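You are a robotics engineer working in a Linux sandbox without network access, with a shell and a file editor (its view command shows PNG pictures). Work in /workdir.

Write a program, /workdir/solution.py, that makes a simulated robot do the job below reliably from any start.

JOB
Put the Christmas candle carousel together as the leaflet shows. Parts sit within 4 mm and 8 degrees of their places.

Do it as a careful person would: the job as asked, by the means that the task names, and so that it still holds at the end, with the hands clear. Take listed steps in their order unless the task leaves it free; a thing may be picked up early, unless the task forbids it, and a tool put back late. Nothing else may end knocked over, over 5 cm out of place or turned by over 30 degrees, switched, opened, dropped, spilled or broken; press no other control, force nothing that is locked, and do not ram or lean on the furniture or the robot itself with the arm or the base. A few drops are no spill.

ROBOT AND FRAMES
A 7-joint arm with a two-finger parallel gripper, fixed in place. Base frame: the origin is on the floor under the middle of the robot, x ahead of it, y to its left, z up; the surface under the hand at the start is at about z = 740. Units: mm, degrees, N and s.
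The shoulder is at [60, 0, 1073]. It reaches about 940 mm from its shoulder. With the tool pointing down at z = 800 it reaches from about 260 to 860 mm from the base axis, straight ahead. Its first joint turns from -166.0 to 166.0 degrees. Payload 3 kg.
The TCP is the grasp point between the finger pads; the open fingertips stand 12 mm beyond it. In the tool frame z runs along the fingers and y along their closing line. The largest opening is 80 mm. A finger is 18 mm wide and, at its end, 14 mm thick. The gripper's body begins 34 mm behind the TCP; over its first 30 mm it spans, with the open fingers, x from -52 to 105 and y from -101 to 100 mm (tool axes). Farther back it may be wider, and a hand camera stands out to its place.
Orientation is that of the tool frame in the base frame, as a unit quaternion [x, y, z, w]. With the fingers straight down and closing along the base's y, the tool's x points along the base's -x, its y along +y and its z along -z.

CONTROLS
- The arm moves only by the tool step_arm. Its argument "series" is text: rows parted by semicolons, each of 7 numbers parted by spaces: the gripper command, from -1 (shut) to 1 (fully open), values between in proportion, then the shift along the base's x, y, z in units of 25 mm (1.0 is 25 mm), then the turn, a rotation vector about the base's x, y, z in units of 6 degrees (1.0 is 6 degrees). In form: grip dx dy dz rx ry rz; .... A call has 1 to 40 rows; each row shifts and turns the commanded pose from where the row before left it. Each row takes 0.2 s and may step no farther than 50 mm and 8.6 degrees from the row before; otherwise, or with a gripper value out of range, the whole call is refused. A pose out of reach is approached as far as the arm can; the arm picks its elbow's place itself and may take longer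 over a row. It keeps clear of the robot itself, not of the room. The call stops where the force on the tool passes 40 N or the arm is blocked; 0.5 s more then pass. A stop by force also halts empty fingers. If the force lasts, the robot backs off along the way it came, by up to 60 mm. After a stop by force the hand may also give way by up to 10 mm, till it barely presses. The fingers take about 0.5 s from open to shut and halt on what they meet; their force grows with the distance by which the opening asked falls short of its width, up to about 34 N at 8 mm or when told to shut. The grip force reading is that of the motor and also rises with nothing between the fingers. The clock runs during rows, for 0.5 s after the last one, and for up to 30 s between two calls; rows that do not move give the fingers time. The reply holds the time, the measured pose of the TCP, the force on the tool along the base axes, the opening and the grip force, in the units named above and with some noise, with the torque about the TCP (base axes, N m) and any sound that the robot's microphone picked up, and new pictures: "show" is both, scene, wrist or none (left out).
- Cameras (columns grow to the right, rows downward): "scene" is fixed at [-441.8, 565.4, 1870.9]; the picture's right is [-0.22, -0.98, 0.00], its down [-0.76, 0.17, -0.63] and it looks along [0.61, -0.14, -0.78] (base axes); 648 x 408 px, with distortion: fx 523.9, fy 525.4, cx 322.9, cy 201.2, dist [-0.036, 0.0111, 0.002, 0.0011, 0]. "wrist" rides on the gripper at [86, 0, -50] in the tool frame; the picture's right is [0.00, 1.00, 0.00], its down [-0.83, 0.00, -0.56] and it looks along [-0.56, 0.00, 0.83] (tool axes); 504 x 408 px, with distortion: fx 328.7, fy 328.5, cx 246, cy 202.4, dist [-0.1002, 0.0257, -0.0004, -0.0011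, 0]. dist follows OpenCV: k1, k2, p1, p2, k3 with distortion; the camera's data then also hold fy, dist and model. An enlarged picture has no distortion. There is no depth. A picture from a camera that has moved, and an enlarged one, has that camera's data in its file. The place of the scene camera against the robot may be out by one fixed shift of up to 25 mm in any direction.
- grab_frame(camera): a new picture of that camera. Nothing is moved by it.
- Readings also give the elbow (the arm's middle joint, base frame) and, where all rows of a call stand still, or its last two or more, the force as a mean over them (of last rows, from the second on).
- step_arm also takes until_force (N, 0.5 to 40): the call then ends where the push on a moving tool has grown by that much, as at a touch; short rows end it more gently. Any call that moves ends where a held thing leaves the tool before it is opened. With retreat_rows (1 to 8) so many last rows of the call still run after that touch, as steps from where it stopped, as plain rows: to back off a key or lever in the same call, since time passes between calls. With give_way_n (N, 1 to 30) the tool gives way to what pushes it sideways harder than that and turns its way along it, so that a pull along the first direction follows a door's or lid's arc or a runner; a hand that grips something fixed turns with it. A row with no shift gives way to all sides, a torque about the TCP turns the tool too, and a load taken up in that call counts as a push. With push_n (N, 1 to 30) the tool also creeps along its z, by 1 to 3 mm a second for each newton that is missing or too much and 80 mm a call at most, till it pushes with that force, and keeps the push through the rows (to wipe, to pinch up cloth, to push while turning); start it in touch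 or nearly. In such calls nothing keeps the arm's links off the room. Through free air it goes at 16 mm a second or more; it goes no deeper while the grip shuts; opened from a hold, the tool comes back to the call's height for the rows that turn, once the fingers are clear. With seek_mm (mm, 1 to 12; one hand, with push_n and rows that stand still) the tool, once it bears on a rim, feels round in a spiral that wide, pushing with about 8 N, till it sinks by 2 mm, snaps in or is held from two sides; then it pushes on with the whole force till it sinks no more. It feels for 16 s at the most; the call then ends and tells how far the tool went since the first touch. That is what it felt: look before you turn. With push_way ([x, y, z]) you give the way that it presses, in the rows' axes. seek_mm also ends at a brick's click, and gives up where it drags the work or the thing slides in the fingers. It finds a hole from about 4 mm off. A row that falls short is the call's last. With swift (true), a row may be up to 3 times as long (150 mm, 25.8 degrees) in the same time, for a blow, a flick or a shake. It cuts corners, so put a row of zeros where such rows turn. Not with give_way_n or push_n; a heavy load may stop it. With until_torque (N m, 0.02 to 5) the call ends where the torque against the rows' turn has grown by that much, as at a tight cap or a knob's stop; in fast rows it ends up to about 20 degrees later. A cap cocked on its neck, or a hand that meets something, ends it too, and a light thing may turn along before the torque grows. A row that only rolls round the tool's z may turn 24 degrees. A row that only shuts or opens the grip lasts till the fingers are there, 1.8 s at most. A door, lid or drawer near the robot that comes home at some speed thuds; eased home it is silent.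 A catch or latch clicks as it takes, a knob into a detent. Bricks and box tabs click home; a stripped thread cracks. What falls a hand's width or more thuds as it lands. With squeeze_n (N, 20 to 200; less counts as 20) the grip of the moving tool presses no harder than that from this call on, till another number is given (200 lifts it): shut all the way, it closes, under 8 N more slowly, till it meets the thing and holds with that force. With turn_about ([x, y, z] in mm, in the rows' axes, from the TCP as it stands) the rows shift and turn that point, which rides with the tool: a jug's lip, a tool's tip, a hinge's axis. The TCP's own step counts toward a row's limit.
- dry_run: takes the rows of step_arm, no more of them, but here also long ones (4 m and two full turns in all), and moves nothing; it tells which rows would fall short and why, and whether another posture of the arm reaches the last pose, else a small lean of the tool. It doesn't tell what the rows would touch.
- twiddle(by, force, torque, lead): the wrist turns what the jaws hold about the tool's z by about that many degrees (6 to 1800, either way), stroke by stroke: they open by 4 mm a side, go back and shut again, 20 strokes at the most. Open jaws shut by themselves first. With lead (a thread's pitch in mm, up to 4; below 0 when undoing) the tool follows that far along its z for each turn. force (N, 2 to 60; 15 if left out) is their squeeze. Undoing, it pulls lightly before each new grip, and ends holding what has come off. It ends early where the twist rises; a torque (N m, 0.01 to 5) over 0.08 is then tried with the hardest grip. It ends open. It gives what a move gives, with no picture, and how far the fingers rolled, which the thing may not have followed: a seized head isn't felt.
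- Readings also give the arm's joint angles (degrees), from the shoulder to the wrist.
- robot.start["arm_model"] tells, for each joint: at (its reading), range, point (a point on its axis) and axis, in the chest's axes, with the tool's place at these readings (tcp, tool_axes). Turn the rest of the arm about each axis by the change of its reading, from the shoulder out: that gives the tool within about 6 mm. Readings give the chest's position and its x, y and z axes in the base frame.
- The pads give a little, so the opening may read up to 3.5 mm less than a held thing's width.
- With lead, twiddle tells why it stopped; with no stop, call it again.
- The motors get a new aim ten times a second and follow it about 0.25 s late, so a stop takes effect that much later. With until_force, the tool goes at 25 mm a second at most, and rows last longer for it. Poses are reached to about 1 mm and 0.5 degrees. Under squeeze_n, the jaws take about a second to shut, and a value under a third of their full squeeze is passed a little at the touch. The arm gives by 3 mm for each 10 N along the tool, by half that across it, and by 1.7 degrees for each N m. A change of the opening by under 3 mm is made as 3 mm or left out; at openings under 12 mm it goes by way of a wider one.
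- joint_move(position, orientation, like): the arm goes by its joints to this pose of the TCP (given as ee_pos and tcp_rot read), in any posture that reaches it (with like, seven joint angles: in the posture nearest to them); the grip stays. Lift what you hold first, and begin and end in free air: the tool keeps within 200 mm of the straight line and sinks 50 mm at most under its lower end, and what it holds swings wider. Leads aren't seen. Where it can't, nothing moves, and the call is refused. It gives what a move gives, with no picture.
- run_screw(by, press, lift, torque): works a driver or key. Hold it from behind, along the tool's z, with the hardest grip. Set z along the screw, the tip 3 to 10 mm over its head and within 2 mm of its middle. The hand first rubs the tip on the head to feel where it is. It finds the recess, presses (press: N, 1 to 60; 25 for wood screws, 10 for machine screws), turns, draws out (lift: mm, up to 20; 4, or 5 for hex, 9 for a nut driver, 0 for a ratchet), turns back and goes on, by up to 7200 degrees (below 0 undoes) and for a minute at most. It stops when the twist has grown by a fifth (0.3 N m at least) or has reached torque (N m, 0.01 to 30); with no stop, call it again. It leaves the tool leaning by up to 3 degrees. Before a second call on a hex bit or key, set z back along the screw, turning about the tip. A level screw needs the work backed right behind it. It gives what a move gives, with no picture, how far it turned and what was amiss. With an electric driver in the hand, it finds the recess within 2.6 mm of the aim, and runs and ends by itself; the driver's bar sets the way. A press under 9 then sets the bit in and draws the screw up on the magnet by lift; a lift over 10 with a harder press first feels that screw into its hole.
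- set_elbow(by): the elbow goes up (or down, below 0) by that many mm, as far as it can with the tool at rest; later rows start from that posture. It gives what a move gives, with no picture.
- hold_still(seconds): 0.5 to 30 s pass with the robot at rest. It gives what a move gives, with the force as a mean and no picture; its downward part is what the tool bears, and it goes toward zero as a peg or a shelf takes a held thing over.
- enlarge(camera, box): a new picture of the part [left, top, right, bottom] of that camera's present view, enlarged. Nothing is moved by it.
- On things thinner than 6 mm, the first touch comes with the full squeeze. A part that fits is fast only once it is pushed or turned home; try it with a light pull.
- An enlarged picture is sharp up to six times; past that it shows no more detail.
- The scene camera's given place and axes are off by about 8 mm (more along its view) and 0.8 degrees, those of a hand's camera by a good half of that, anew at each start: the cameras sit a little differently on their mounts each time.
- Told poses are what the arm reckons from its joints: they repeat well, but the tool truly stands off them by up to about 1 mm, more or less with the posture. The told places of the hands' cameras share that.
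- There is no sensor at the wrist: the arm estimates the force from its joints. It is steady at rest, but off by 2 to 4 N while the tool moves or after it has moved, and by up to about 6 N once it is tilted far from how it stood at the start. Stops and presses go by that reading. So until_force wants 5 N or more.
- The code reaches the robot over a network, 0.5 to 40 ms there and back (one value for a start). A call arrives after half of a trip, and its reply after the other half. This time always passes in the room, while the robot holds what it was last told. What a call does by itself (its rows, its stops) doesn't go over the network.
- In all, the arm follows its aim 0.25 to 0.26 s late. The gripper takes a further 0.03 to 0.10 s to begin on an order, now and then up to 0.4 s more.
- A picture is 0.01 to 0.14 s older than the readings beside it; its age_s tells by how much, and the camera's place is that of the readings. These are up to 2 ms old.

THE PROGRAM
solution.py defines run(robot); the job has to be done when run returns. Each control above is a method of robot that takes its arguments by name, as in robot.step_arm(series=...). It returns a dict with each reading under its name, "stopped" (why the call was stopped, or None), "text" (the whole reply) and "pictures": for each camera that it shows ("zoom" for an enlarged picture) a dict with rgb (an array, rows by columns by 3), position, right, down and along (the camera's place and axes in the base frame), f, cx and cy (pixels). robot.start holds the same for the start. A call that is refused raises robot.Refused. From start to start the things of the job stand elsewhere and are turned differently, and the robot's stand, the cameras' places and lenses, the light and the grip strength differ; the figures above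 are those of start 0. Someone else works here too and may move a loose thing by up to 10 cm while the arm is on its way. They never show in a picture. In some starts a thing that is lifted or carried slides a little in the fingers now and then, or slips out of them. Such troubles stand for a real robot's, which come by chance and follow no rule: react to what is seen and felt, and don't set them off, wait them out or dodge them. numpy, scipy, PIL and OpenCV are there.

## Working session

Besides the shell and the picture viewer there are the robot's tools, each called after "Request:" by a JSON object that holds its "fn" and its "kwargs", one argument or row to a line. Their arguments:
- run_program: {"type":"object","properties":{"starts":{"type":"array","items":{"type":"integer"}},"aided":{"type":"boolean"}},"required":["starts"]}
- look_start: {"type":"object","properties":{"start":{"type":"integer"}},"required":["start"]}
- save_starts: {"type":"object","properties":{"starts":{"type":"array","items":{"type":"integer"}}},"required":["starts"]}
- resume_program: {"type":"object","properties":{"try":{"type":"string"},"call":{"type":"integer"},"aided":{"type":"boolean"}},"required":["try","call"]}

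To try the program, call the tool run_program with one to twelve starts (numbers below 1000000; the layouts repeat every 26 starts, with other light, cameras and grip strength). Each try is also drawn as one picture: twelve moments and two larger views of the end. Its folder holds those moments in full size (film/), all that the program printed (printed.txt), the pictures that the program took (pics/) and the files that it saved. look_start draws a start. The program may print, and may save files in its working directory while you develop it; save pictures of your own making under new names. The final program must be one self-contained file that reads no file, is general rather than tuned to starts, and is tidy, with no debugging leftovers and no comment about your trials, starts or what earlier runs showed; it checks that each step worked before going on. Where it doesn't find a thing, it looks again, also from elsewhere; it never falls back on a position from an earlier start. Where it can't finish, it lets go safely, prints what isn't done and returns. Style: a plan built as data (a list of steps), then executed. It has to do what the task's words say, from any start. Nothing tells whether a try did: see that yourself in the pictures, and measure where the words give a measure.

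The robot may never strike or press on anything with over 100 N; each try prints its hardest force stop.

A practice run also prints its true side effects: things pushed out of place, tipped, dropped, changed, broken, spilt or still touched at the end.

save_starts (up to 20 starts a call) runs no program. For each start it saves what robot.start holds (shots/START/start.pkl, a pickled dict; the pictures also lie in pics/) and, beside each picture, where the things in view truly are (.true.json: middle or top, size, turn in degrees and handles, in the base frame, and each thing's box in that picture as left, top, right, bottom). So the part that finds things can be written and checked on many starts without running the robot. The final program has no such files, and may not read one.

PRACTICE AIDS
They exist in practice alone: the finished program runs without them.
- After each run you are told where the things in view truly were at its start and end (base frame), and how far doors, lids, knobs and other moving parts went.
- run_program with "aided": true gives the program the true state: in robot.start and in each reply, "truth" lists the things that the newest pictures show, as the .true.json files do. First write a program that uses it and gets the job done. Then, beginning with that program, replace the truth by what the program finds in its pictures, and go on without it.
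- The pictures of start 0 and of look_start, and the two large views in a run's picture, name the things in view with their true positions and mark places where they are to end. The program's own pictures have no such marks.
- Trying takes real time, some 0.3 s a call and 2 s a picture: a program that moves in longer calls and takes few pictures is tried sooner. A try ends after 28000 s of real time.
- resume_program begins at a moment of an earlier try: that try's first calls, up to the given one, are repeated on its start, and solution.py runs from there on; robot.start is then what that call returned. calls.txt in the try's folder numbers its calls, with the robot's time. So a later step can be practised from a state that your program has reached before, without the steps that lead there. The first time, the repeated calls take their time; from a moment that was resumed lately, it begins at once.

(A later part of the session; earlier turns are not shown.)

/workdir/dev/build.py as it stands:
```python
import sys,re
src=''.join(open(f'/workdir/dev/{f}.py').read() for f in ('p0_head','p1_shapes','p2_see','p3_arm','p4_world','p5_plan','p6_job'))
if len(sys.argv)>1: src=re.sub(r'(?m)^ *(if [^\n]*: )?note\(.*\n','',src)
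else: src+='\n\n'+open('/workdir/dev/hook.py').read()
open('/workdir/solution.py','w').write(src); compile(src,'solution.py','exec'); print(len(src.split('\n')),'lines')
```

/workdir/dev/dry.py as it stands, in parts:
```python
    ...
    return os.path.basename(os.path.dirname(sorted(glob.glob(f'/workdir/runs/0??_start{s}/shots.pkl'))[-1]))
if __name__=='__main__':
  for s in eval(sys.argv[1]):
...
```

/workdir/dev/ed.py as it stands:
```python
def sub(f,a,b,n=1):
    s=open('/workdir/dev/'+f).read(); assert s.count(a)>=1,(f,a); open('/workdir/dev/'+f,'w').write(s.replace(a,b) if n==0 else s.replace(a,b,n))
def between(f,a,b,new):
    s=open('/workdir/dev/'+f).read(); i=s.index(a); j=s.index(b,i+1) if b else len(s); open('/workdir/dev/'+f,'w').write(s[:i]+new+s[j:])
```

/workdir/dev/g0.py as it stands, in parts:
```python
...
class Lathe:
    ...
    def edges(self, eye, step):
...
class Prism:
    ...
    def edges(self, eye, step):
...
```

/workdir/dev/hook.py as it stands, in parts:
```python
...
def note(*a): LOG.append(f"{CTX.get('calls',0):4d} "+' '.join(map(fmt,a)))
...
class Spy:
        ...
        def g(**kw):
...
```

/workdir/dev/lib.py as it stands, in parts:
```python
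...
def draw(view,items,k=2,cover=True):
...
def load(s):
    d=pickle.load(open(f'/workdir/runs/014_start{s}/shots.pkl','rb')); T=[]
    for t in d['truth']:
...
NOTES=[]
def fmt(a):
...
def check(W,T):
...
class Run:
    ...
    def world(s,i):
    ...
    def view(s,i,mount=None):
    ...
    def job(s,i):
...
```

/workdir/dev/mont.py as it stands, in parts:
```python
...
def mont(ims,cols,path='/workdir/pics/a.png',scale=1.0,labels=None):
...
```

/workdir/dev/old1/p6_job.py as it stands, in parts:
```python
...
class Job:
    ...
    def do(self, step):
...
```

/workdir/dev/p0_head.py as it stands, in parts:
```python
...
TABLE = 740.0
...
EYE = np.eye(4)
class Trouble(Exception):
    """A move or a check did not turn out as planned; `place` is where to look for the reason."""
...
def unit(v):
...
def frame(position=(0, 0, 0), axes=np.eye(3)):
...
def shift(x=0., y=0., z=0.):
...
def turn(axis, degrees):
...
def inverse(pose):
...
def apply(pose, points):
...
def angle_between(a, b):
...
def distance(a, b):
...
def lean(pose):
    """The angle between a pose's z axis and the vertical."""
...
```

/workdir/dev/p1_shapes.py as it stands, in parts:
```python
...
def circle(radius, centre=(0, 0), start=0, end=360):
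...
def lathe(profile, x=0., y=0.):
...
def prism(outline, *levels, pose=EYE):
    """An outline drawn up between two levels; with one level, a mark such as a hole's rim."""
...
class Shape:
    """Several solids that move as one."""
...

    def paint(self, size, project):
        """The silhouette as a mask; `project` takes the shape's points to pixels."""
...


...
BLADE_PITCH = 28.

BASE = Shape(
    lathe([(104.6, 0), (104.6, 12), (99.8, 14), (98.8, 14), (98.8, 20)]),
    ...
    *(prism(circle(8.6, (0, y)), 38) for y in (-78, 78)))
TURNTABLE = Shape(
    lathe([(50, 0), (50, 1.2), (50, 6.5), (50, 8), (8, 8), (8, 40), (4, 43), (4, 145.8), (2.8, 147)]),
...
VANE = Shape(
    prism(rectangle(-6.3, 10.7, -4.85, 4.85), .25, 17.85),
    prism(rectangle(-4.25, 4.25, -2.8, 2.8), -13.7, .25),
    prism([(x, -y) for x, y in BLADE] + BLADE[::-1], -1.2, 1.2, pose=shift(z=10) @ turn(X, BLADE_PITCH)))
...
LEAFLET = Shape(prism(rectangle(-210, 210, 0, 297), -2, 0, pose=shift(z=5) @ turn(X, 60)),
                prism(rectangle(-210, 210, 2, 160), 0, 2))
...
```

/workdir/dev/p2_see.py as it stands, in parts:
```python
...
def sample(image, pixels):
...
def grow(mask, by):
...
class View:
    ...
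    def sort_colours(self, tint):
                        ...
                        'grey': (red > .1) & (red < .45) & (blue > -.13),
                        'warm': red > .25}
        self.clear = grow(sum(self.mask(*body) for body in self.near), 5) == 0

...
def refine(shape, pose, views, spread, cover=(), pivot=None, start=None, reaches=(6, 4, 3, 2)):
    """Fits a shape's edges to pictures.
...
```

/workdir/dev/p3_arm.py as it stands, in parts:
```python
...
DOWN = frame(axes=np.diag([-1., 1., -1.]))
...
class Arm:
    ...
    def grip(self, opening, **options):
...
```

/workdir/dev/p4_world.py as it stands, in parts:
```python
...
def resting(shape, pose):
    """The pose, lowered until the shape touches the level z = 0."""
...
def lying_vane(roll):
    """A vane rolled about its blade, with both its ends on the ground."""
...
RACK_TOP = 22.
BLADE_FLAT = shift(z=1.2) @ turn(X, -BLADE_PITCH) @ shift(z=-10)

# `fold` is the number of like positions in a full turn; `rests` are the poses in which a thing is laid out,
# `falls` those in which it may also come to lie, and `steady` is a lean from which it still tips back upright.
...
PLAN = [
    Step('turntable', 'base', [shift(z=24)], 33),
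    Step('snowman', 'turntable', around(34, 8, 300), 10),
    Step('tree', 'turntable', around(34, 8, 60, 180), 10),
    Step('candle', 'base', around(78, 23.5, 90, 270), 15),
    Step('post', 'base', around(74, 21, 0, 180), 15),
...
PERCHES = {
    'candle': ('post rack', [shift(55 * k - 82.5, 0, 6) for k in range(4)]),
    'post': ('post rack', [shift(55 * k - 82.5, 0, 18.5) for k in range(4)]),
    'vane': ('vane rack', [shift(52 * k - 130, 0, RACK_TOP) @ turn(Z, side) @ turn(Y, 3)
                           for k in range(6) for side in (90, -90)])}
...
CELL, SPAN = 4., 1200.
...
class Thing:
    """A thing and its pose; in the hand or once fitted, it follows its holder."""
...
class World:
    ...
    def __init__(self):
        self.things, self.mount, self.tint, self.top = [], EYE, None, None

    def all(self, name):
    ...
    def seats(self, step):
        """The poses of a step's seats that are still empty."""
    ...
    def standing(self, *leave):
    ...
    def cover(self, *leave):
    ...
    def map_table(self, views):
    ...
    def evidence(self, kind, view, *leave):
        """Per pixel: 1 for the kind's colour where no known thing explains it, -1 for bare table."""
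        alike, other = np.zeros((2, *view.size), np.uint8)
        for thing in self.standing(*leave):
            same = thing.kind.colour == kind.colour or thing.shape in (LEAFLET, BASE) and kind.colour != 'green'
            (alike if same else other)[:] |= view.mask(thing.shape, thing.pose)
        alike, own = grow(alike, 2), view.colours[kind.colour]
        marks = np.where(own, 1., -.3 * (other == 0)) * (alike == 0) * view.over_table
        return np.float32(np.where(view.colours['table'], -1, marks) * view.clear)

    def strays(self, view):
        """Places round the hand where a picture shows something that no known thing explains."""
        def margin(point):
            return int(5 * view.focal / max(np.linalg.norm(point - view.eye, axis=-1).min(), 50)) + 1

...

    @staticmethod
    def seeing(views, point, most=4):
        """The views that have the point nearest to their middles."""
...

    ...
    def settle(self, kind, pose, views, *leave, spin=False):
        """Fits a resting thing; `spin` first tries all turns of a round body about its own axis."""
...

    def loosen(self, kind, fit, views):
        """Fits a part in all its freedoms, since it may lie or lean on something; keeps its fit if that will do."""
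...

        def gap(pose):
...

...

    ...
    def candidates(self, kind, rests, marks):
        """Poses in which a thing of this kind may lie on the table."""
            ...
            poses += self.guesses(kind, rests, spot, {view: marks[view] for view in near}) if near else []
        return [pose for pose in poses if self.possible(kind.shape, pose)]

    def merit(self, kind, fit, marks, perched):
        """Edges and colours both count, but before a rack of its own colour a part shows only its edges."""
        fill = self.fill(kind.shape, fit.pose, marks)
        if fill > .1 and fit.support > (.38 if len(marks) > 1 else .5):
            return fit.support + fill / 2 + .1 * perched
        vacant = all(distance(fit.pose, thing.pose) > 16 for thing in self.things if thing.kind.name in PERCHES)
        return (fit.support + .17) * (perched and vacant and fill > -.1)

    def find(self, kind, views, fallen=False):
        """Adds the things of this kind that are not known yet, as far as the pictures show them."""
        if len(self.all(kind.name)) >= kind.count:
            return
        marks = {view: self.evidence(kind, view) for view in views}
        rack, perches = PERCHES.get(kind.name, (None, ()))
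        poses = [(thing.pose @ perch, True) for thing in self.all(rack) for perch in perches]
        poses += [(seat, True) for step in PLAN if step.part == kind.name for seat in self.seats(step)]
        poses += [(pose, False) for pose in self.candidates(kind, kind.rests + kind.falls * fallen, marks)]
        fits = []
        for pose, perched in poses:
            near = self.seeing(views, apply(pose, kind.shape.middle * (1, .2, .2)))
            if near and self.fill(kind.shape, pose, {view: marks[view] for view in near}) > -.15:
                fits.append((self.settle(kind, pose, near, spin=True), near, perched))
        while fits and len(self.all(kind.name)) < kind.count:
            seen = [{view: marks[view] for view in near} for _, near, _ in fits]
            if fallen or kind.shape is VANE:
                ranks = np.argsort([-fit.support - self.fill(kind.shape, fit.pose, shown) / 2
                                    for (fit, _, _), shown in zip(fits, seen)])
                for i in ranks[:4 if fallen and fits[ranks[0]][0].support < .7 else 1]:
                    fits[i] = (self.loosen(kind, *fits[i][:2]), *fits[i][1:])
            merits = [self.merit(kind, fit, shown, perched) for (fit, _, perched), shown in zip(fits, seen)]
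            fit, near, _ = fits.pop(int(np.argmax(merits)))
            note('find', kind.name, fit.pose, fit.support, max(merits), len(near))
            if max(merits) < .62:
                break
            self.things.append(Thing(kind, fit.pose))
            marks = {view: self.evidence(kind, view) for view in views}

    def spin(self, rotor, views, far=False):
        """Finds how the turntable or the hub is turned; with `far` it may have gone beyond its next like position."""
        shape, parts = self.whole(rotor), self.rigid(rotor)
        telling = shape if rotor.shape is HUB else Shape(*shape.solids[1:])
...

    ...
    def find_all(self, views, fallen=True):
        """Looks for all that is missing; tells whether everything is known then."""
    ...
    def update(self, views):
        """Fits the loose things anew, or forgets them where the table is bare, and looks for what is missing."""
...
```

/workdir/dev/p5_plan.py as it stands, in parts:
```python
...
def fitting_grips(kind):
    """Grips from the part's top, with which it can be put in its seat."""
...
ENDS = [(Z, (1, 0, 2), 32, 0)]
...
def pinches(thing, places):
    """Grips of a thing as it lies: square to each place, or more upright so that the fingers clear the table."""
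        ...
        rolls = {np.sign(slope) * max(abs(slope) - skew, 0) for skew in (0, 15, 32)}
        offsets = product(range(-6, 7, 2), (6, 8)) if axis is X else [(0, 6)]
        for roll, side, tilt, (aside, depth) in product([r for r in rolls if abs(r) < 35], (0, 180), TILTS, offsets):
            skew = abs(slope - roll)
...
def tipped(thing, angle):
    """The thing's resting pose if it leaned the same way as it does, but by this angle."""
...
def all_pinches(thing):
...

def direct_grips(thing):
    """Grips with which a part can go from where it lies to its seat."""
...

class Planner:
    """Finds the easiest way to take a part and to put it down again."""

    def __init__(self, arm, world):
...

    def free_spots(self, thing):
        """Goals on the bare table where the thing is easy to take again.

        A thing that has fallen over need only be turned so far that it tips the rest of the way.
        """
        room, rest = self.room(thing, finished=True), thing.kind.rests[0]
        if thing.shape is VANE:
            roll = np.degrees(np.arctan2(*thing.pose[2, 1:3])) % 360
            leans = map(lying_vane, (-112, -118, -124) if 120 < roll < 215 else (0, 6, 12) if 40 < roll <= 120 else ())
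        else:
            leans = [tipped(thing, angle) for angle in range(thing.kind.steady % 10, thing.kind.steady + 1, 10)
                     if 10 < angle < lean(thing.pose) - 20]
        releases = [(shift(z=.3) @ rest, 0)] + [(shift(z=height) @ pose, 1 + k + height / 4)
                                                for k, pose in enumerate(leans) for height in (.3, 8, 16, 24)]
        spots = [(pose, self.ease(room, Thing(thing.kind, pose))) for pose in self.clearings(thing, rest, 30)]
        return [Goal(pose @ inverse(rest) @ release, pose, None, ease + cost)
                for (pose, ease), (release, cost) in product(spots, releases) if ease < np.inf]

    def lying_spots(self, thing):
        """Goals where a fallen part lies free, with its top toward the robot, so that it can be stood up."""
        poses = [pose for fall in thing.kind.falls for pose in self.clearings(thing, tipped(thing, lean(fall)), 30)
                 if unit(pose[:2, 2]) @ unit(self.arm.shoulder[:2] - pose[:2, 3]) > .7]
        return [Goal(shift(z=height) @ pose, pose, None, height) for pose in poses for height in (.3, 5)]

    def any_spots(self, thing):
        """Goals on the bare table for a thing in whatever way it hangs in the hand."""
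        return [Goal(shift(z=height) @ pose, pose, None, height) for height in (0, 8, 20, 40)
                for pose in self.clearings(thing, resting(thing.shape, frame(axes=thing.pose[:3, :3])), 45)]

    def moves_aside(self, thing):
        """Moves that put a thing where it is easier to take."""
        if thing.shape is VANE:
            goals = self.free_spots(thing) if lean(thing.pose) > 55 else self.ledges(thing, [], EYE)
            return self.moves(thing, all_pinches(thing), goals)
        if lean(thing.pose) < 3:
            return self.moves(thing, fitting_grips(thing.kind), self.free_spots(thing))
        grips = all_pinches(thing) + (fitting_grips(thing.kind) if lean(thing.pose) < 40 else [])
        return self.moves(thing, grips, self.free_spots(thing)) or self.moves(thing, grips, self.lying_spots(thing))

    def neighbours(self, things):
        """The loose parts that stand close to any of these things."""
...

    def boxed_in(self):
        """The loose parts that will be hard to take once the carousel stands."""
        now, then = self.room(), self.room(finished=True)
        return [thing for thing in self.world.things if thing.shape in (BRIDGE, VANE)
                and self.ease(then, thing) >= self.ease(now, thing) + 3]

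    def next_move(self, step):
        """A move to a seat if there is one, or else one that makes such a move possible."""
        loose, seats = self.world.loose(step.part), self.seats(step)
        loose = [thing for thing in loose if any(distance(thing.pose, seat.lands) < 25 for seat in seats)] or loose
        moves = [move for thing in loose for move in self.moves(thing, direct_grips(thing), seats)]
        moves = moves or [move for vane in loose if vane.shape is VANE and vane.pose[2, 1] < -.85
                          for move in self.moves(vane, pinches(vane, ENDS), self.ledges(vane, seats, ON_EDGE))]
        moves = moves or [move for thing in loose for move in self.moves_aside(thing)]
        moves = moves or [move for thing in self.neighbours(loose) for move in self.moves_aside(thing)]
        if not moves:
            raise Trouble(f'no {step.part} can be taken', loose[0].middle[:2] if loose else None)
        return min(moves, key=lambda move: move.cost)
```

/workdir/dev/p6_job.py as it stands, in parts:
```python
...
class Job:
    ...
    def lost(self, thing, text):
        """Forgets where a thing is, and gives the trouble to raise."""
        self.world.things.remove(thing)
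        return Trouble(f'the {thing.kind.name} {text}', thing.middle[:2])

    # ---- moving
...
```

```bash
cd /workdir/dev; mkdir -p old4; cp p?_*.py hook.py old4/; cat > e1.py <<'E'
from ed import *
sub('p1_shapes.py','''    def paint(self, size, project):''','''    def encloses(self, points, depth):
        """Which of the points lie that deep inside this shape."""
        return np.any([(points @ planes[:, :3].T < planes[:, 3] - depth).all(1) for _, planes in self.pieces], 0)

    def paint(self, size, project):''')
between('p1_shapes.py',"BASE = Shape(","TURNTABLE = ",'''FITTINGS = Shape(
    lathe([(10.2, 20), (10.2, 22), (2.5, 22), (2.5, 55.5), (1.5, 56.5)]),
    *(lathe([(4.2, 20), (4.2, 35), (3, 36.2)], x=x) for x in (-74, 74)),
    *(lathe([(16, 20), (16, 22.3), (10.5, 23), (10.5, 38)], y=y) for y in (-78, 78)),
    *(prism(circle(8.6, (0, y)), 38) for y in (-78, 78)))
BASE = Shape(lathe([(104.6, 0), (104.6, 12), (99.8, 14), (98.8, 14), (98.8, 20)]), *FITTINGS.solids)
''')
sub('p2_see.py',"""                        'warm': red > .25}""","""                        'brown': (red > .45) & (red < .8),
                        'warm': red > .25}""")
sub('p4_world.py',"""        self.things, self.mount, self.tint, self.top = [], EYE, None, None
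""","""        self.things, self.mistakes = [], []
        self.mount, self.tint, self.top = EYE, None, None
""")
between('p4_world.py',"        alike, other = np.zeros((2, *view.size), np.uint8)","        marks = np.where(own",'''        alike, other = np.zeros((2, *view.size), np.uint8)
        own = view.colours[kind.colour]
        for thing in self.standing(*leave):
            mask = view.mask(thing.shape, thing.pose)
            if thing.kind.colour == kind.colour or thing.shape is LEAFLET and kind.colour != 'green':
                alike |= mask
            elif thing.shape is BASE:
                own = own & ~(view.colours['brown'] & (grow(mask, 2) > 0))
                alike |= view.mask(FITTINGS, thing.pose) * (kind.colour == 'pale')
            other |= mask
        alike = grow(alike, 2)
''')
between('p4_world.py',"    def loosen(self","    @staticmethod\n    def fill",'''    def gap(self, shape, pose):
        """The distance from a shape in this pose to the nearest known thing."""
        points = np.vstack([np.zeros(3)] + [thing.cloud for thing in self.standing()])
        return cKDTree(points).query(apply(pose, shape.cloud))[0].min()

    def possible(self, shape, pose):
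        """Whether a shape in this pose stays out of the table and the known things, and has something to rest on."""
        points = apply(pose, shape.cloud)
        sunk = points[None, points[:, 2] < TABLE - 3, :2]
        if sunk.size and sample(cv2.erode(self.top, np.ones((7, 7))), (sunk + SPAN) / CELL).any():
            return False
        if any(other.encloses(apply(inverse(where), points), 2).mean() > .2 for other, where in self.cover()):
            return False
        return points[:, 2].min() < TABLE + 12 or self.gap(shape, pose) < 6

    def loosen(self, kind, fit, views):
        """Fits a part in all its freedoms, since it may lie or lean on something; keeps its fit if that will do."""
        shape, middle, best = kind.shape, shift(*apply(fit.pose, kind.shape.middle)), fit
        if fit.support > .7 or shape is not VANE and self.gap(shape, fit.pose) > 25:
            return fit
        sight = unit(sum(unit(view.eye - middle[:3, 3]) for view in views))
        tilts = [EYE] + [turn(unit(fit.pose[:3, i] * (1, 1, 0)), angle) for i in (0, 1) for angle in (-15, 15)
                         if abs(fit.pose[2, i]) < .7]
        if shape is VANE:
            tilts += [turn(unit(np.cross(Z, fit.pose[:3, 0])), angle) for angle in (-15, 15) if lean(fit.pose) > 45]
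        for height, tilt in product((0, 10, 20, 32), tilts):
            pose = shift(*sight * height / sight[2]) @ middle @ tilt @ inverse(middle) @ fit.pose
            other = refine(shape, pose, views, [5, 5, 5, 10, 10, 10], self.cover(), reaches=(8, 5, 3, 3, 2))
            if (other.support > max(best.support, fit.support + .06) and other.count > .6 * fit.count
                    and self.possible(shape, other.pose) and (shape is VANE or self.gap(shape, other.pose) < 6)):
                best = other
        return best

    def likelier_twin(self, fit, views):
        """A vane looks much the same when it is turned over about its blade; only its tenon tells the two apart."""
        twin = refine(VANE, fit.pose @ TURNED_OVER, views, [1, 1, 1, 1, 1, 1], self.cover(), reaches=(3, 2))
        return twin if twin.support > fit.support and self.possible(VANE, twin.pose) else fit

''')
sub('p4_world.py',"""BLADE_FLAT = shift(z=1.2) @ turn(X, -BLADE_PITCH) @ shift(z=-10)
""","""BLADE_FLAT = shift(z=1.2) @ turn(X, -BLADE_PITCH) @ shift(z=-10)
TURNED_OVER = shift(z=10) @ turn(X, 180) @ shift(z=-10)
""")
between('p4_world.py',"    def merit(self","    def spin(self",'''    def merit(self, kind, fit, marks, perched):
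        """Edges and colours both count, but before a holder of its own colour a part shows only its edges."""
        fill, merit = self.fill(kind.shape, fit.pose, marks), 0
        if fill > .1 and fit.support > (.38 if len(marks) > 1 else .5):
            merit = (fit.support + fill / 2 + .1 * perched) * (perched or self.possible(kind.shape, fit.pose))
        elif perched and fill > -.1 and kind.colour in ('pale', 'dark'):
            others = [thing for thing in self.things if thing.kind.name in PERCHES]
            merit = (fit.support + .17) * all(distance(fit.pose, thing.pose) > 16 for thing in others)
        wrong = sum(other is kind and distance(fit.pose, pose) < 5 and lean(inverse(pose) @ fit.pose) < 15
                    for other, pose in self.mistakes)
        return merit - .08 * min(wrong, 3)

    def find(self, kind, views, fallen=False):
        """Adds the things of this kind that are not known yet, as far as the pictures show them."""
        if len(self.all(kind.name)) >= kind.count:
            return
        marks = {view: self.evidence(kind, view) for view in views}
        rack, perches = PERCHES.get(kind.name, (None, ()))
        perches = [thing.pose @ perch for thing in self.all(rack) for perch in perches]
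        perches += [seat for step in PLAN if step.part == kind.name for seat in self.seats(step)]
        poses = self.candidates(kind, kind.rests + kind.falls * fallen, marks)
        if fallen:
            poses += self.candidates(kind, [shift(z=20) @ rest for rest in kind.rests + kind.falls], marks)
        fits = []
        for pose, perched in [(pose, True) for pose in perches] + [(pose, False) for pose in poses]:
            near = self.seeing(views, apply(pose, kind.shape.middle * (1, .2, .2)))
            if near and self.fill(kind.shape, pose, {view: marks[view] for view in near}) > -.15:
                fits.append((self.settle(kind, pose, near, spin=True), near, perched))
        while fits and len(self.all(kind.name)) < kind.count:
            seen = [{view: marks[view] for view in near} for _, near, _ in fits]
            if fallen or kind.shape is VANE:
                ranks = np.argsort([-fit.support - self.fill(kind.shape, fit.pose, shown) / 2
                                    for (fit, _, _), shown in zip(fits, seen)])
                for i in ranks[:4 if fallen and fits[ranks[0]][0].support < .7 else 1]:
                    fits[i] = (self.loosen(kind, *fits[i][:2]), *fits[i][1:])
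            merits = [self.merit(kind, fit, shown, perched) for (fit, _, perched), shown in zip(fits, seen)]
            fit, near, _ = fits.pop(int(np.argmax(merits)))
            if kind.shape is VANE:
                fit = self.likelier_twin(fit, near)
            note('find', kind.name, fit.pose, fit.support, max(merits), len(near))
            if max(merits) < .62:
                break
            self.things.append(Thing(kind, fit.pose))
            marks = {view: self.evidence(kind, view) for view in views}

''')
sub('p4_world.py',"""        return [pose for pose in poses if self.possible(kind.shape, pose)]
""","""        return poses
""")
sub('p6_job.py',"""        self.world.things.remove(thing)
        return Trouble(""","""        self.world.things.remove(thing)
        self.world.mistakes.append((thing.kind, thing.pose))
        return Trouble(""")
E
python3 e1.py; grep -n "candidates" p4_world.py; sed -n '/def candidates/,/def merit/p' p4_world.py
```

```text
314:    def candidates(self, kind, rests, marks):
342:        poses = self.candidates(kind, kind.rests + kind.falls * fallen, marks)
344:            poses += self.candidates(kind, [shift(z=20) @ rest for rest in kind.rests + kind.falls], marks)
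387:        for base.pose in [before] + self.candidates(base.kind, [turn(Z, bearing(before[:3, 0]))], marks):
    def candidates(self, kind, rests, marks):
        """Poses in which a thing of this kind may lie on the table."""
        poses = []
        for spot in self.spots(kind, marks):
            near = self.seeing(list(marks), np.r_[spot, TABLE + 10], 3)
            poses += self.guesses(kind, rests, spot, {view: marks[view] for view in near}) if near else []
        return poses

    def merit(self, kind, fit, marks, perched):
```

```bash
cd /workdir/dev; cat > e1.py <<'E'
from ed import *
sub('p4_world.py',"""        fits = []
        for pose, perched in [(pose, True) for pose in perches] + [(pose, False) for pose in poses]:
""","""        poses = [(pose, True) for pose in perches] + [(pose, False) for pose in poses if self.possible(kind.shape, pose)]
        fits = []
        for pose, perched in poses:
""")
E
python3 e1.py; cat > reg.py <<'E'
from lib import *
import glob
def survey(name):
    r=Run(name); n=next(i for i,s in enumerate(r.shots) if not np.allclose(s['mount'],EYE)); W=r.world(n); ref=r.world(n)
    W.things=W.all('base'); V=[r.view(i,W.mount) for i in range(min(n,14))]; W.map_table(V); t=time.time(); NOTES.clear()
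    ok=W.find_all(V,fallen=False); T=[]
    for x in (r.start['truth'] or [])+[x for s in r.shots[:min(n,14)] for x in s['truth'] or []]:
        if not any(np.linalg.norm(np.subtract(u['centre'],x['centre']))<3 for u in T): T.append(x)
    low=[f"{l.split()[1]} {l.split()[-2]}" for l in NOTES if l.startswith('find') and float(l.split()[-2])<.72]
    odd=[fmt(v.pose) for v in W.all('vane') if not -100<np.degrees(np.arctan2(*v.pose[2,1:3]))<10]
    print(name[4:],ok,f'{time.time()-t:.0f}s',check(W,T),low,odd,flush=True)
    return W,V
if __name__=='__main__':
    names=[os.path.basename(d) for g in sys.argv[2:] for d in sorted(glob.glob('/workdir/runs/'+g))]; k=int(sys.argv[1])
    for name in names[k%2::2] if k<2 else names: survey(name)
E
(timeout 570 python3 reg.py 0 '025*' '024*' > d1.txt 2>&1 &) ; timeout 570 python3 reg.py 1 '025*' '024*' > d2.txt 2>&1; sleep 5; cat d1.txt d2.txt | cut -c1-260
```

```text
start52 True 25s [] [] []
start54 True 27s [] [] []
start56 True 22s [] [] []
start58 True 27s ['vane@[615.0, -49.0] t90 e10.9 a4'] [] []
start60 True 25s ['turntable@[291.0, 714.0] t0 e0.5 a58'] [] []
start62 True 24s [] [] []
start26 True 23s [] [] []
start31 True 25s [] [] []
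start35 True 25s ['tree@[392.0, 685.0] t0 e2.2 a0', 'snowman@[898.0, 279.0] t0 e3.0 a0', 'hub@[468.0, 218.0] t0 e2.7 a1', 'vane@[759.0, 285.0] t90 e2.8 a1', 'vane@[848.0, 190.0] t80 e2.7 a1', 'vane@[568.0, 99.0] t90 e3.5 a0', 'vane@[768.0, -66.0] t90 e2.8 a1']
start38 True 23s [] [] []
start41 True 22s [] [] []
start51 True 26s ['hub@[625.0, 140.0] t0 e2.8 a0', 'vane@[696.0, 47.0] t90 e2.5 a0', 'vane@[525.0, 215.0] t90 e2.7 a1', 'vane@[806.0, 200.0] t3 e2.7 a1'] [] []
start53 True 26s ['turntable@[611.0, 246.0] t0 e1.5 a10', 'tree@[486.0, 466.0] t0 e2.8 a0', 'tree@[738.0, 408.0] t0 e2.4 a0', 'post@[451.0, 362.0] t0 e3.0 a0', 'candle@[421.0, 256.0] t0 e2.4 a0', 'post@[436.0, 310.0] t0 e2.2 a0', 'bridge@[303.0, 290.0] t0 e2.4
start55 True 26s ['turntable@[303.0, 704.0] t0 e1.1 a24', 'vane@[282.0, 254.0] t29 e1.5 a7'] [] []
start57 True 27s [] [] []
start59 True 27s [] [] []
start61 True 27s [] [] []
start63 True 24s [] [] []
start28 True 23s [] [] []
start33 True 24s ['candle@[187.0, 567.0] t0 e2.3 a0', 'vane@[603.0, 98.0] t90 e2.6 a0', 'vane@[613.0, 487.0] t90 e2.5 a0'] [] []
start37 True 23s [] [] []
start40 True 24s [] [] []
start48 True 25s ['tree@[15.0, 735.0] t0 e2.4 a0', 'vane@[879.0, 295.0] t90 e2.7 a0', 'vane@[686.0, 368.0] t80 e2.3 a0', 'vane@[798.0, 350.0] t90 e2.3 a0'] [] []
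start64 True 22s [] [] []
```

```bash
cd /workdir/dev; cat > e1.py <<'E'
from ed import *
sub('p4_world.py',"        if fit.support > .7 or shape is not VANE and self.gap(shape, fit.pose) > 25:","        if fit.support > .7 or len(views) < 2 or shape is not VANE and self.gap(shape, fit.pose) > 25:")
sub('p5_plan.py',"""        offsets = product(range(-6, 7, 2), (6, 8)) if axis is X else [(0, 6)]
""","""        offsets = product(range(-6, 7, 2), (6, 8)) if axis is X else [(0, 6), (0, 9)]
""")
between('p5_plan.py',"    def free_spots(self","    def neighbours(",'''    def free_spots(self, thing):
        """Goals on the bare table where the thing is easy to take again.

        A thing that has fallen over need only be turned so far that it tips the rest of the way.
        """
        room, goals = self.room(thing, finished=True), []
        tips = [(thing.kind.rests[0], [], 0)]
        if thing.shape is VANE:
            roll = np.degrees(np.arctan2(*thing.pose[2, 1:3])) % 360
            tips += [(lying_vane(lands), [*map(lying_vane, releases)], cost)
                     for low, high, releases, lands, cost in VANE_TIPS if low < roll <= high]
        else:
            angles = [angle for angle in range(thing.kind.steady, 10, -10) if angle < lean(thing.pose) - 20]
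            tips += [(thing.kind.rests[0], [tipped(thing, angle) for angle in angles[::-1]], 0)]
        for rest, leans, extra in tips:
            releases = [(shift(z=height) @ pose, 1 + k + height / 4) for k, pose in enumerate(leans)
                        for height in (.3, 8, 16, 24)] or [(shift(z=.3) @ rest, 0)]
            for pose in self.clearings(thing, rest, 30):
                ease = extra or self.ease(room, Thing(thing.kind, pose))
                goals += [Goal(pose @ inverse(rest) @ release, pose, None, ease + cost) for release, cost in releases]
        return [goal for goal in goals if goal.cost < np.inf]

    def lying_spots(self, thing):
        """Goals where a fallen part lies free, with its top toward the robot, so that it can be stood up."""
        falls = thing.kind.falls if lean(thing.pose) > 40 else []
        poses = [pose for fall in falls for pose in self.clearings(thing, tipped(thing, lean(fall)), 30)
                 if unit(pose[:2, 2]) @ unit(self.arm.shoulder[:2] - pose[:2, 3]) > .7]
        return [Goal(shift(z=height) @ pose, pose, None, height) for pose in poses for height in (.3, 5)]

    def any_spots(self, thing):
        """Goals on the bare table for a thing that leans as it does now, best a quarter turn on."""
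        return [Goal(shift(z=height) @ pose, pose, None, height + abs(angle_between(pose, thing.pose) - 90) / 15)
                for pose in self.clearings(thing, resting(thing.shape, frame(axes=thing.pose[:3, :3])), 45)
                for height in (0, 8, 20, 40)]

    def moves_aside(self, thing):
        """Moves that put a thing where it is easier to take."""
        if thing.shape is VANE and lean(thing.pose) < 55:
            return self.moves(thing, all_grips(thing), self.ledges(thing, [], EYE))
        return (self.moves(thing, all_grips(thing), self.free_spots(thing))
                or self.moves(thing, all_grips(thing), self.lying_spots(thing)))

''')
between('p5_plan.py',"    def boxed_in(",None,'''    def boxed_in(self):
        """The loose parts that will be hard to take once the carousel stands."""
        now, then = self.room(), self.room(finished=True)
        return [thing for thing in self.world.loose('bridge') + self.world.loose('vane')
                if self.ease(then, thing) >= self.ease(now, thing) + 3]

    def next_move(self, step):
        """A move to a seat if there is one, or else one that makes such a move possible; hard parts go first."""
        loose, seats = self.world.loose(step.part), self.seats(step)
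        loose = [thing for thing in loose if any(distance(thing.pose, seat.lands) < 25 for seat in seats)] or loose
        hard = [thing for thing in self.boxed_in() if thing in loose] if len(loose) > 1 else []
        ways = (lambda thing: self.moves(thing, direct_grips(thing), seats),
                lambda thing: self.moves_to_ledge(thing, seats),
                self.moves_aside,
                lambda thing: self.moves(thing, all_grips(thing), self.any_spots(thing)))
        for things, way in [*product((hard, loose), ways), (self.neighbours(loose), self.moves_aside)]:
            moves = [move for thing in things for move in way(thing)]
            if moves:
                return min(moves, key=lambda move: move.cost)
        raise Trouble(f'no {step.part} can be taken', loose[0].middle[:2] if loose else None)

''')
sub('p5_plan.py','''    def moves_aside(self, thing):''','''    def moves_to_ledge(self, thing, seats):
        """Moves that turn a vane from its side onto the flat of its blade."""
        if thing.shape is not VANE or thing.pose[2, 1] > -.85:
            return []
        return self.moves(thing, pinches(thing, ENDS), self.ledges(thing, seats, ON_EDGE))

    def moves_aside(self, thing):''')
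sub('p5_plan.py','''def direct_grips(thing):''','''def all_grips(thing):
    if lean(thing.pose) < 3 and thing.shape is not VANE:
        return fitting_grips(thing.kind)
    return all_pinches(thing) + (fitting_grips(thing.kind) if lean(thing.pose) < 40 else [])


def direct_grips(thing):''')
sub('p5_plan.py','''

class Planner:''','''# A vane that lies rolled by between two angles: the rolls in which it may be let go, the one in which it then
# comes to rest, and the cost of what is left to do, unless it is only to be taken by its ends.
VANE_TIPS = [(120, 215, (-112, -118, -124), -90, 0), (40, 120, (0, 6, 12), -40, 4), (40, 120, (145, 135), 152, 12)]


class Planner:''')
E
python3 e1.py; cat > t.py <<'E'
from lib import *
def plan(j,step,n=5):
    P=j.planner
    for k in range(n):
        t=time.time()
        try: m=P.next_move(step)
        except Trouble as e: print('  ',e); return
        c=P.goal_costs(P.room(m.thing),m.goals,m.grip); g=m.goals[c.argmin()]
        print(f'   {time.time()-t:.0f}s w{m.grip.width} c{m.cost:.1f}',fmt(m.thing.pose),'lean',round(lean(m.thing.pose@m.spin@m.grip.pose@DOWN)),'->',fmt(g.pose),round(lean(g.pose@m.grip.pose@DOWN)),'seat' if g.holder else fmt(g.lands),flush=True)
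        m.thing.holder=g.holder; m.thing.pose=g.lands
        if g.holder: return
if __name__=='__main__':
  for name,i in (('025_start52',140),('025_start61',155),('025_start56',138)):
    print(name); plan(Run(name).job(i),PLAN[7])
E
cp t.py pl.py; python3 t.py 2>&1 | cut -c1-220 > d1.txt &
cat > t2.py <<'E'
from lib import *
from pl import plan
ims=[]
for name,idx,st in (('025_start53',[45,46,47],3),('025_start55',[94,95,96],3)):
    r=Run(name); j=r.job(idx[0]); W=j.world; print([r.shots[i]['call'] for i in idx],len(W.things))
    views=[r.view(i) for i in idx]; t=time.time(); NOTES.clear(); ok=W.update(views); print(name,ok,round(time.time()-t,1),'s'); print('\n'.join(NOTES))
    ims+=[draw(v,W.cover(),1)[::-1,::-1] for v in views]; plan(j,PLAN[st])
mont(ims,3)
E
python3 t2.py 2>&1 | cut -c1-220; wait; cat d1.txt
```

```text
[225, 233, 236] 20
025_start53 True 1.0 s
follow (481.8 -5.4 739.5|169.9 0.0 0.0) 0.63 2036
   no candle can be taken
[490, 493, 497] 18
025_start55 False 8.1 s
follow (429.2 441.7 740.0|130.6 0.0 0.0) 0.73 917
find candle (217.1 568.6 760.0|0.0 0.0 0.0) 0.81 1.30 3
find vane (53.3 543.9 745.7|-40.8 -9.4 -90.0) 0.40 0.54 2
   1s w14 c0.2 (217.1 568.6 760.0|0.0 0.0 0.0) lean 0 -> (488.4 492.4 764.0|70.6 0.0 0.0) 0 seat
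025_start52
   28s w8.8 c4.8 (737.4 -127.3 759.1|-72.6 6.6 151.9) lean 7 -> (788.0 -102.2 759.3|-162.6 6.6 151.9) 7 (788.0 -102.2 759.3|-162.6 6.6 151.9)
   30s w8.8 c12.7 (788.0 -102.2 759.3|-162.6 6.6 151.9) lean 37 -> (640.0 -49.9 755.0|60.0 -8.0 -124.0) 49 (640.0 -49.9 745.8|60.0 -9.4 -90.0)
   1s w32 c5.7 (640.0 -49.9 745.8|60.0 -9.4 -90.0) lean 0 -> (815.5 5.6 765.5|136.3 -11.6 -89.4) 2 (813.8 3.3 754.4|129.4 0.0 -28.0)
   0s w9.4 c3.3 (813.8 3.3 754.4|129.4 -0.0 -28.0) lean 28 -> (492.3 374.3 911.4|74.8 -2.3 -0.4) 2 seat
025_start61
   15s w8.8 c20.8 (806.7 231.2 746.3|-178.9 -9.4 90.4) lean 0 -> (604.1 48.4 758.6|60.0 5.2 145.0) 56 (604.1 48.4 759.1|60.0 6.4 152.0)
   32s w8.8 c15.3 (604.1 48.4 759.1|60.0 6.4 152.0) lean 56 -> (625.2 26.6 755.0|30.0 -8.0 -124.0) 29 (625.2 26.6 745.8|30.0 -9.4 -90.0)
   1s w32 c5.2 (625.2 26.6 745.8|30.0 -9.4 -90.0) lean 0 -> (850.9 43.7 765.5|134.9 -11.6 -89.4) 2 (849.1 41.4 754.4|127.9 0.0 -28.0)
   0s w9.4 c2.7 (849.1 41.4 754.4|127.9 0.0 -28.0) lean 28 -> (533.3 364.0 911.7|-101.5 -2.1 -0.5) 2 seat
025_start56
   13s w2.4 c17.1 (594.6 218.5 771.3|10.8 19.5 -63.9) lean 18 -> (526.8 165.4 746.1|-150.0 -9.4 -90.0) 36 (526.8 165.4 745.8|-150.0 -9.4 -90.0)
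   1s w32 c5.0 (526.8 165.4 745.8|-150.0 -9.4 -90.0) lean 0 -> (816.3 8.4 765.5|135.0 -11.6 -89.4) 2 (814.5 6.1 754.4|128.0 0.0 -28.0)
   0s w9.4 c3.1 (814.5 6.1 754.4|128.0 0.0 -28.0) lean 28 -> (543.4 385.4 911.3|12.1 -2.1 -0.1) 2 seat
```

View /workdir/pics/a.png

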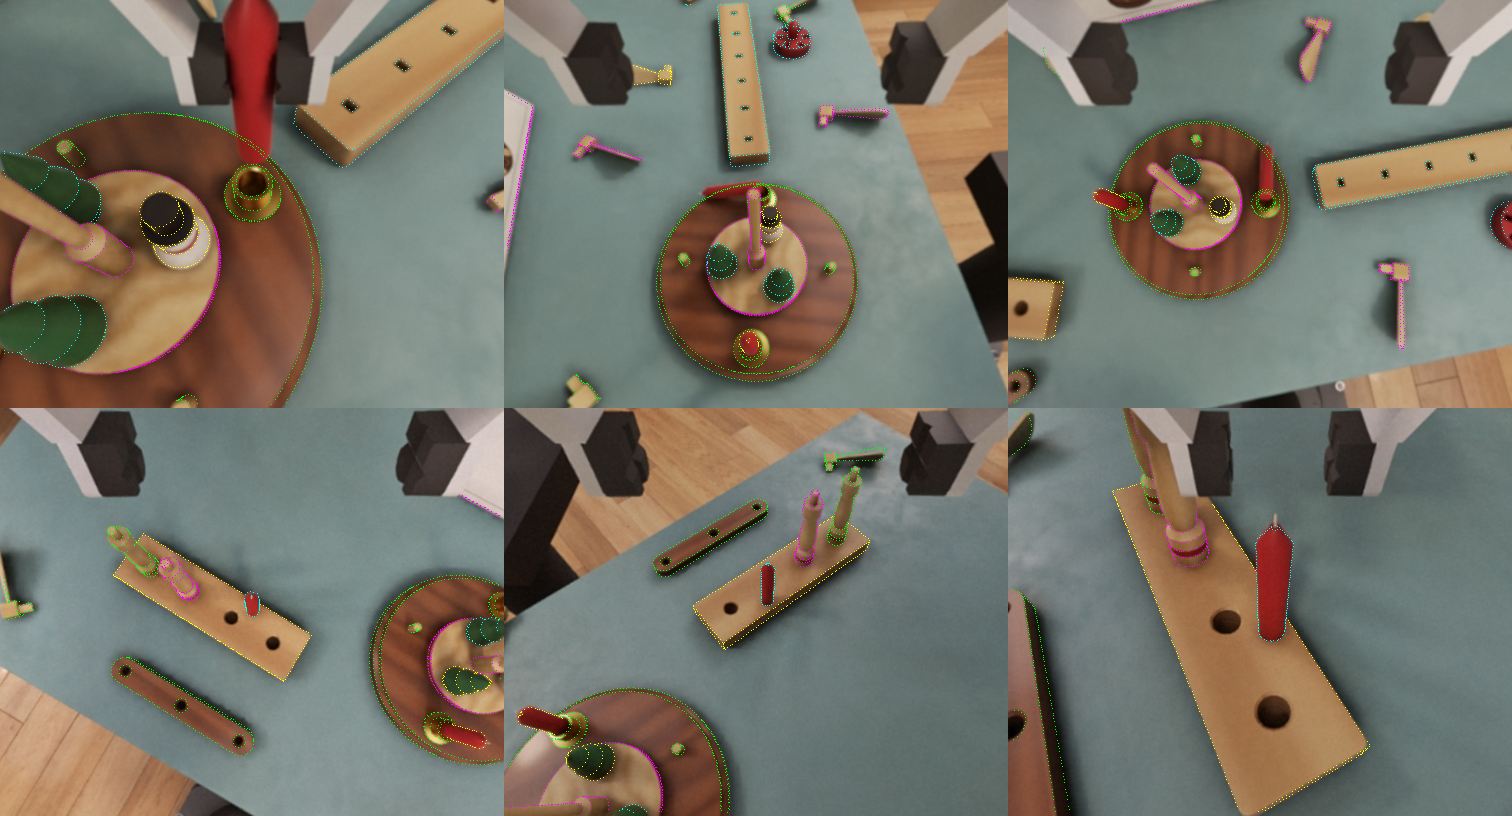

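```bash
cd /workdir/dev; sed -i "s/(('025_start53',\[45,46,47\],3),('025_start55',\[94,95,96\],3))/(('025_start53',[46,47,48],3),)/" t2.py; python3 t2.py 2>&1 | cut -c1-220; python3 - <<'E'
import cv2
im=cv2.imread('/workdir/pics/a.png'); cv2.imwrite('/workdir/pics/a.png',cv2.resize(im[100:330],None,fx=1.2,fy=1.2))
E
```

```text
[233, 236, 239] 19
025_start53 True 2.8 s
follow (481.6 -5.8 739.5|169.8 0.0 0.0) 0.64 2067
find candle (527.5 -94.6 765.5|169.3 69.0 1.2) 0.70 1.10 3
   71s w14 c6.1 (527.5 -94.6 765.5|169.3 69.0 1.2) lean 24 -> (621.6 256.8 747.3|-150.5 90.0 0.0) 3 (621.6 256.8 747.0|-150.5 90.0 0.0)
   1s w14 c3.9 (621.6 256.8 747.0|-150.5 90.0 0.0) lean 12 -> (467.7 -82.6 763.5|139.8 0.0 0.0) 78 seat
```

```bash
cd /workdir/dev; ./lg 025_start55 515 600 | grep -v "follow\|seat" | cut -c1-150 | head -32;  ./lg 025_start55 1060 1100 | grep -v "follow\|seat" | cut -c1-150 | head -14
```

```text
 515 TROUBLE the candle could not be gripped
 525 move candle 14 0.18 (217.0 569.1 757.5|-1.7 0.1 0.8) tool (217.1 568.4 805.5|-76.7 0.8 -179.9)
#104  529   sight candle (216.7 572.0 757.5|-1.7 0.1 0.8) 0.80 107
 532   gripped 13.90 (216.5 570.8 805.8|-76.7 0.7 -180.0)
 536   sight candle (217.6 572.3 826.4|103.3 -0.7 -0.9) 0.89 84
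#105  541   sight candle (488.1 492.6 813.4|70.9 0.2 0.4) 0.88 84
#106  541   sight base (429.7 441.5 740.0|130.6 0.0 0.0) 0.75 522
 544   sight candle (488.7 492.7 788.4|70.4 -0.2 0.0) 0.87 85
#107  544   sight base (429.9 441.7 740.0|130.7 0.0 0.0) 0.80 465
 546   stop in row 4:  [-0.2  1.6  0.7] [488.4 492.7 825.3]
 547   seek 12.00
 548 STOP step_arm stopped in row 3: it sank and bears again, or is held from two sides; the commanded pose is now the measured one [48
 548   inserted -2.90 [0 0] [-0.1 -0.3  0.8] (488.9 494.2 810.5|-109.2 0.2 179.7)
#108  553   sight base (429.4 441.2 740.0|130.5 0.0 0.0) 0.74 508
 553   sight candle (488.7 492.4 763.3|70.5 1.2 0.0) 0.80 87
 553 move post 19 0.10 (117.8 651.2 758.5|131.6 0.0 0.0) tool (117.8 651.2 844.5|-93.4 0.0 -180.0)
#109  558   sight post (118.2 651.2 758.5|131.6 0.0 0.0) 0.73 292
 561   gripped 18.10 (118.4 651.3 844.8|-93.2 -0.1 179.9)
 565   sight post (118.6 651.4 827.9|86.9 -0.1 0.2) 0.79 311
#110  566 STOP step_arm stopped in row 3: the held thing left the tool; the commanded pose is now the measured one [118.1 650.7 977.9]
 566 SOUND heard: thud
 567 TROUBLE the post slipped out of the fingers
 577 move post 19 0.10 (118.0 651.3 758.5|131.8 0.0 0.0) tool (118.0 651.3 844.5|-93.2 0.0 -180.0)
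#114  581   sight post (118.2 651.3 758.5|131.8 0.0 0.0) 0.73 293
 584   gripped 18.10 (117.9 651.8 845.2|-93.2 0.0 -179.8)
 588   sight post (119.5 651.5 827.5|86.7 -0.3 -0.4) 0.41 311
 588   slid (0.6 -1.1 -8.1|0.4 0.1 -0.3) 0.72
#115  593   sight post (380.8 499.1 811.4|85.4 -0.1 0.1) 0.78 343
#116  593   sight base (429.3 441.5 740.0|130.3 0.0 0.0) 0.75 429
 596   sight post (381.3 498.3 786.8|85.6 -0.2 0.1) 0.77 338
#117  596   sight base (429.3 441.5 740.0|130.3 0.0 0.0) 0.78 388
 598   inserted -0.15 [0 0] [-1.4 -0.6  0.4] (380.9 497.7 856.3|-94.9 0.2 179.8)
#206 1064   sight vane (662.8 -52.8 745.4|89.2 -8.7 -89.7) 0.80 319
1067   gripped 31.40 (660.8 -52.2 754.5|89.4 0.2 180.0)
1071   sight vane (663.0 -52.8 814.7|89.4 -8.5 -89.5) 0.74 319
#207 1073 STOP joint_move the held thing left the tool; the commanded pose is now the measured one [682.2   0.2 825.8]
1074 TROUBLE the vane slipped out of the fingers
1084 move vane 8.80 17.10 (641.2 -16.9 758.8|66.7 6.4 152.0) tool (634.0 -11.8 774.4|-13.9 -55.5 168.6)
#211 1090   sight vane (641.3 -16.8 759.1|66.8 6.5 152.3) 0.79 190
1093   gripped 8.20 (634.6 -11.9 775.0|-13.8 -55.4 168.4)
1097   sight vane (644.3 -9.2 828.3|66.7 6.4 152.3) 0.80 204
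1097   slid (0.8 0.5 -1.1|-0.5 -1.2 0.5) 0.86
#212 
```

```bash
cd /workdir/dev; python3 build.py
```

```text
1862 lines
```

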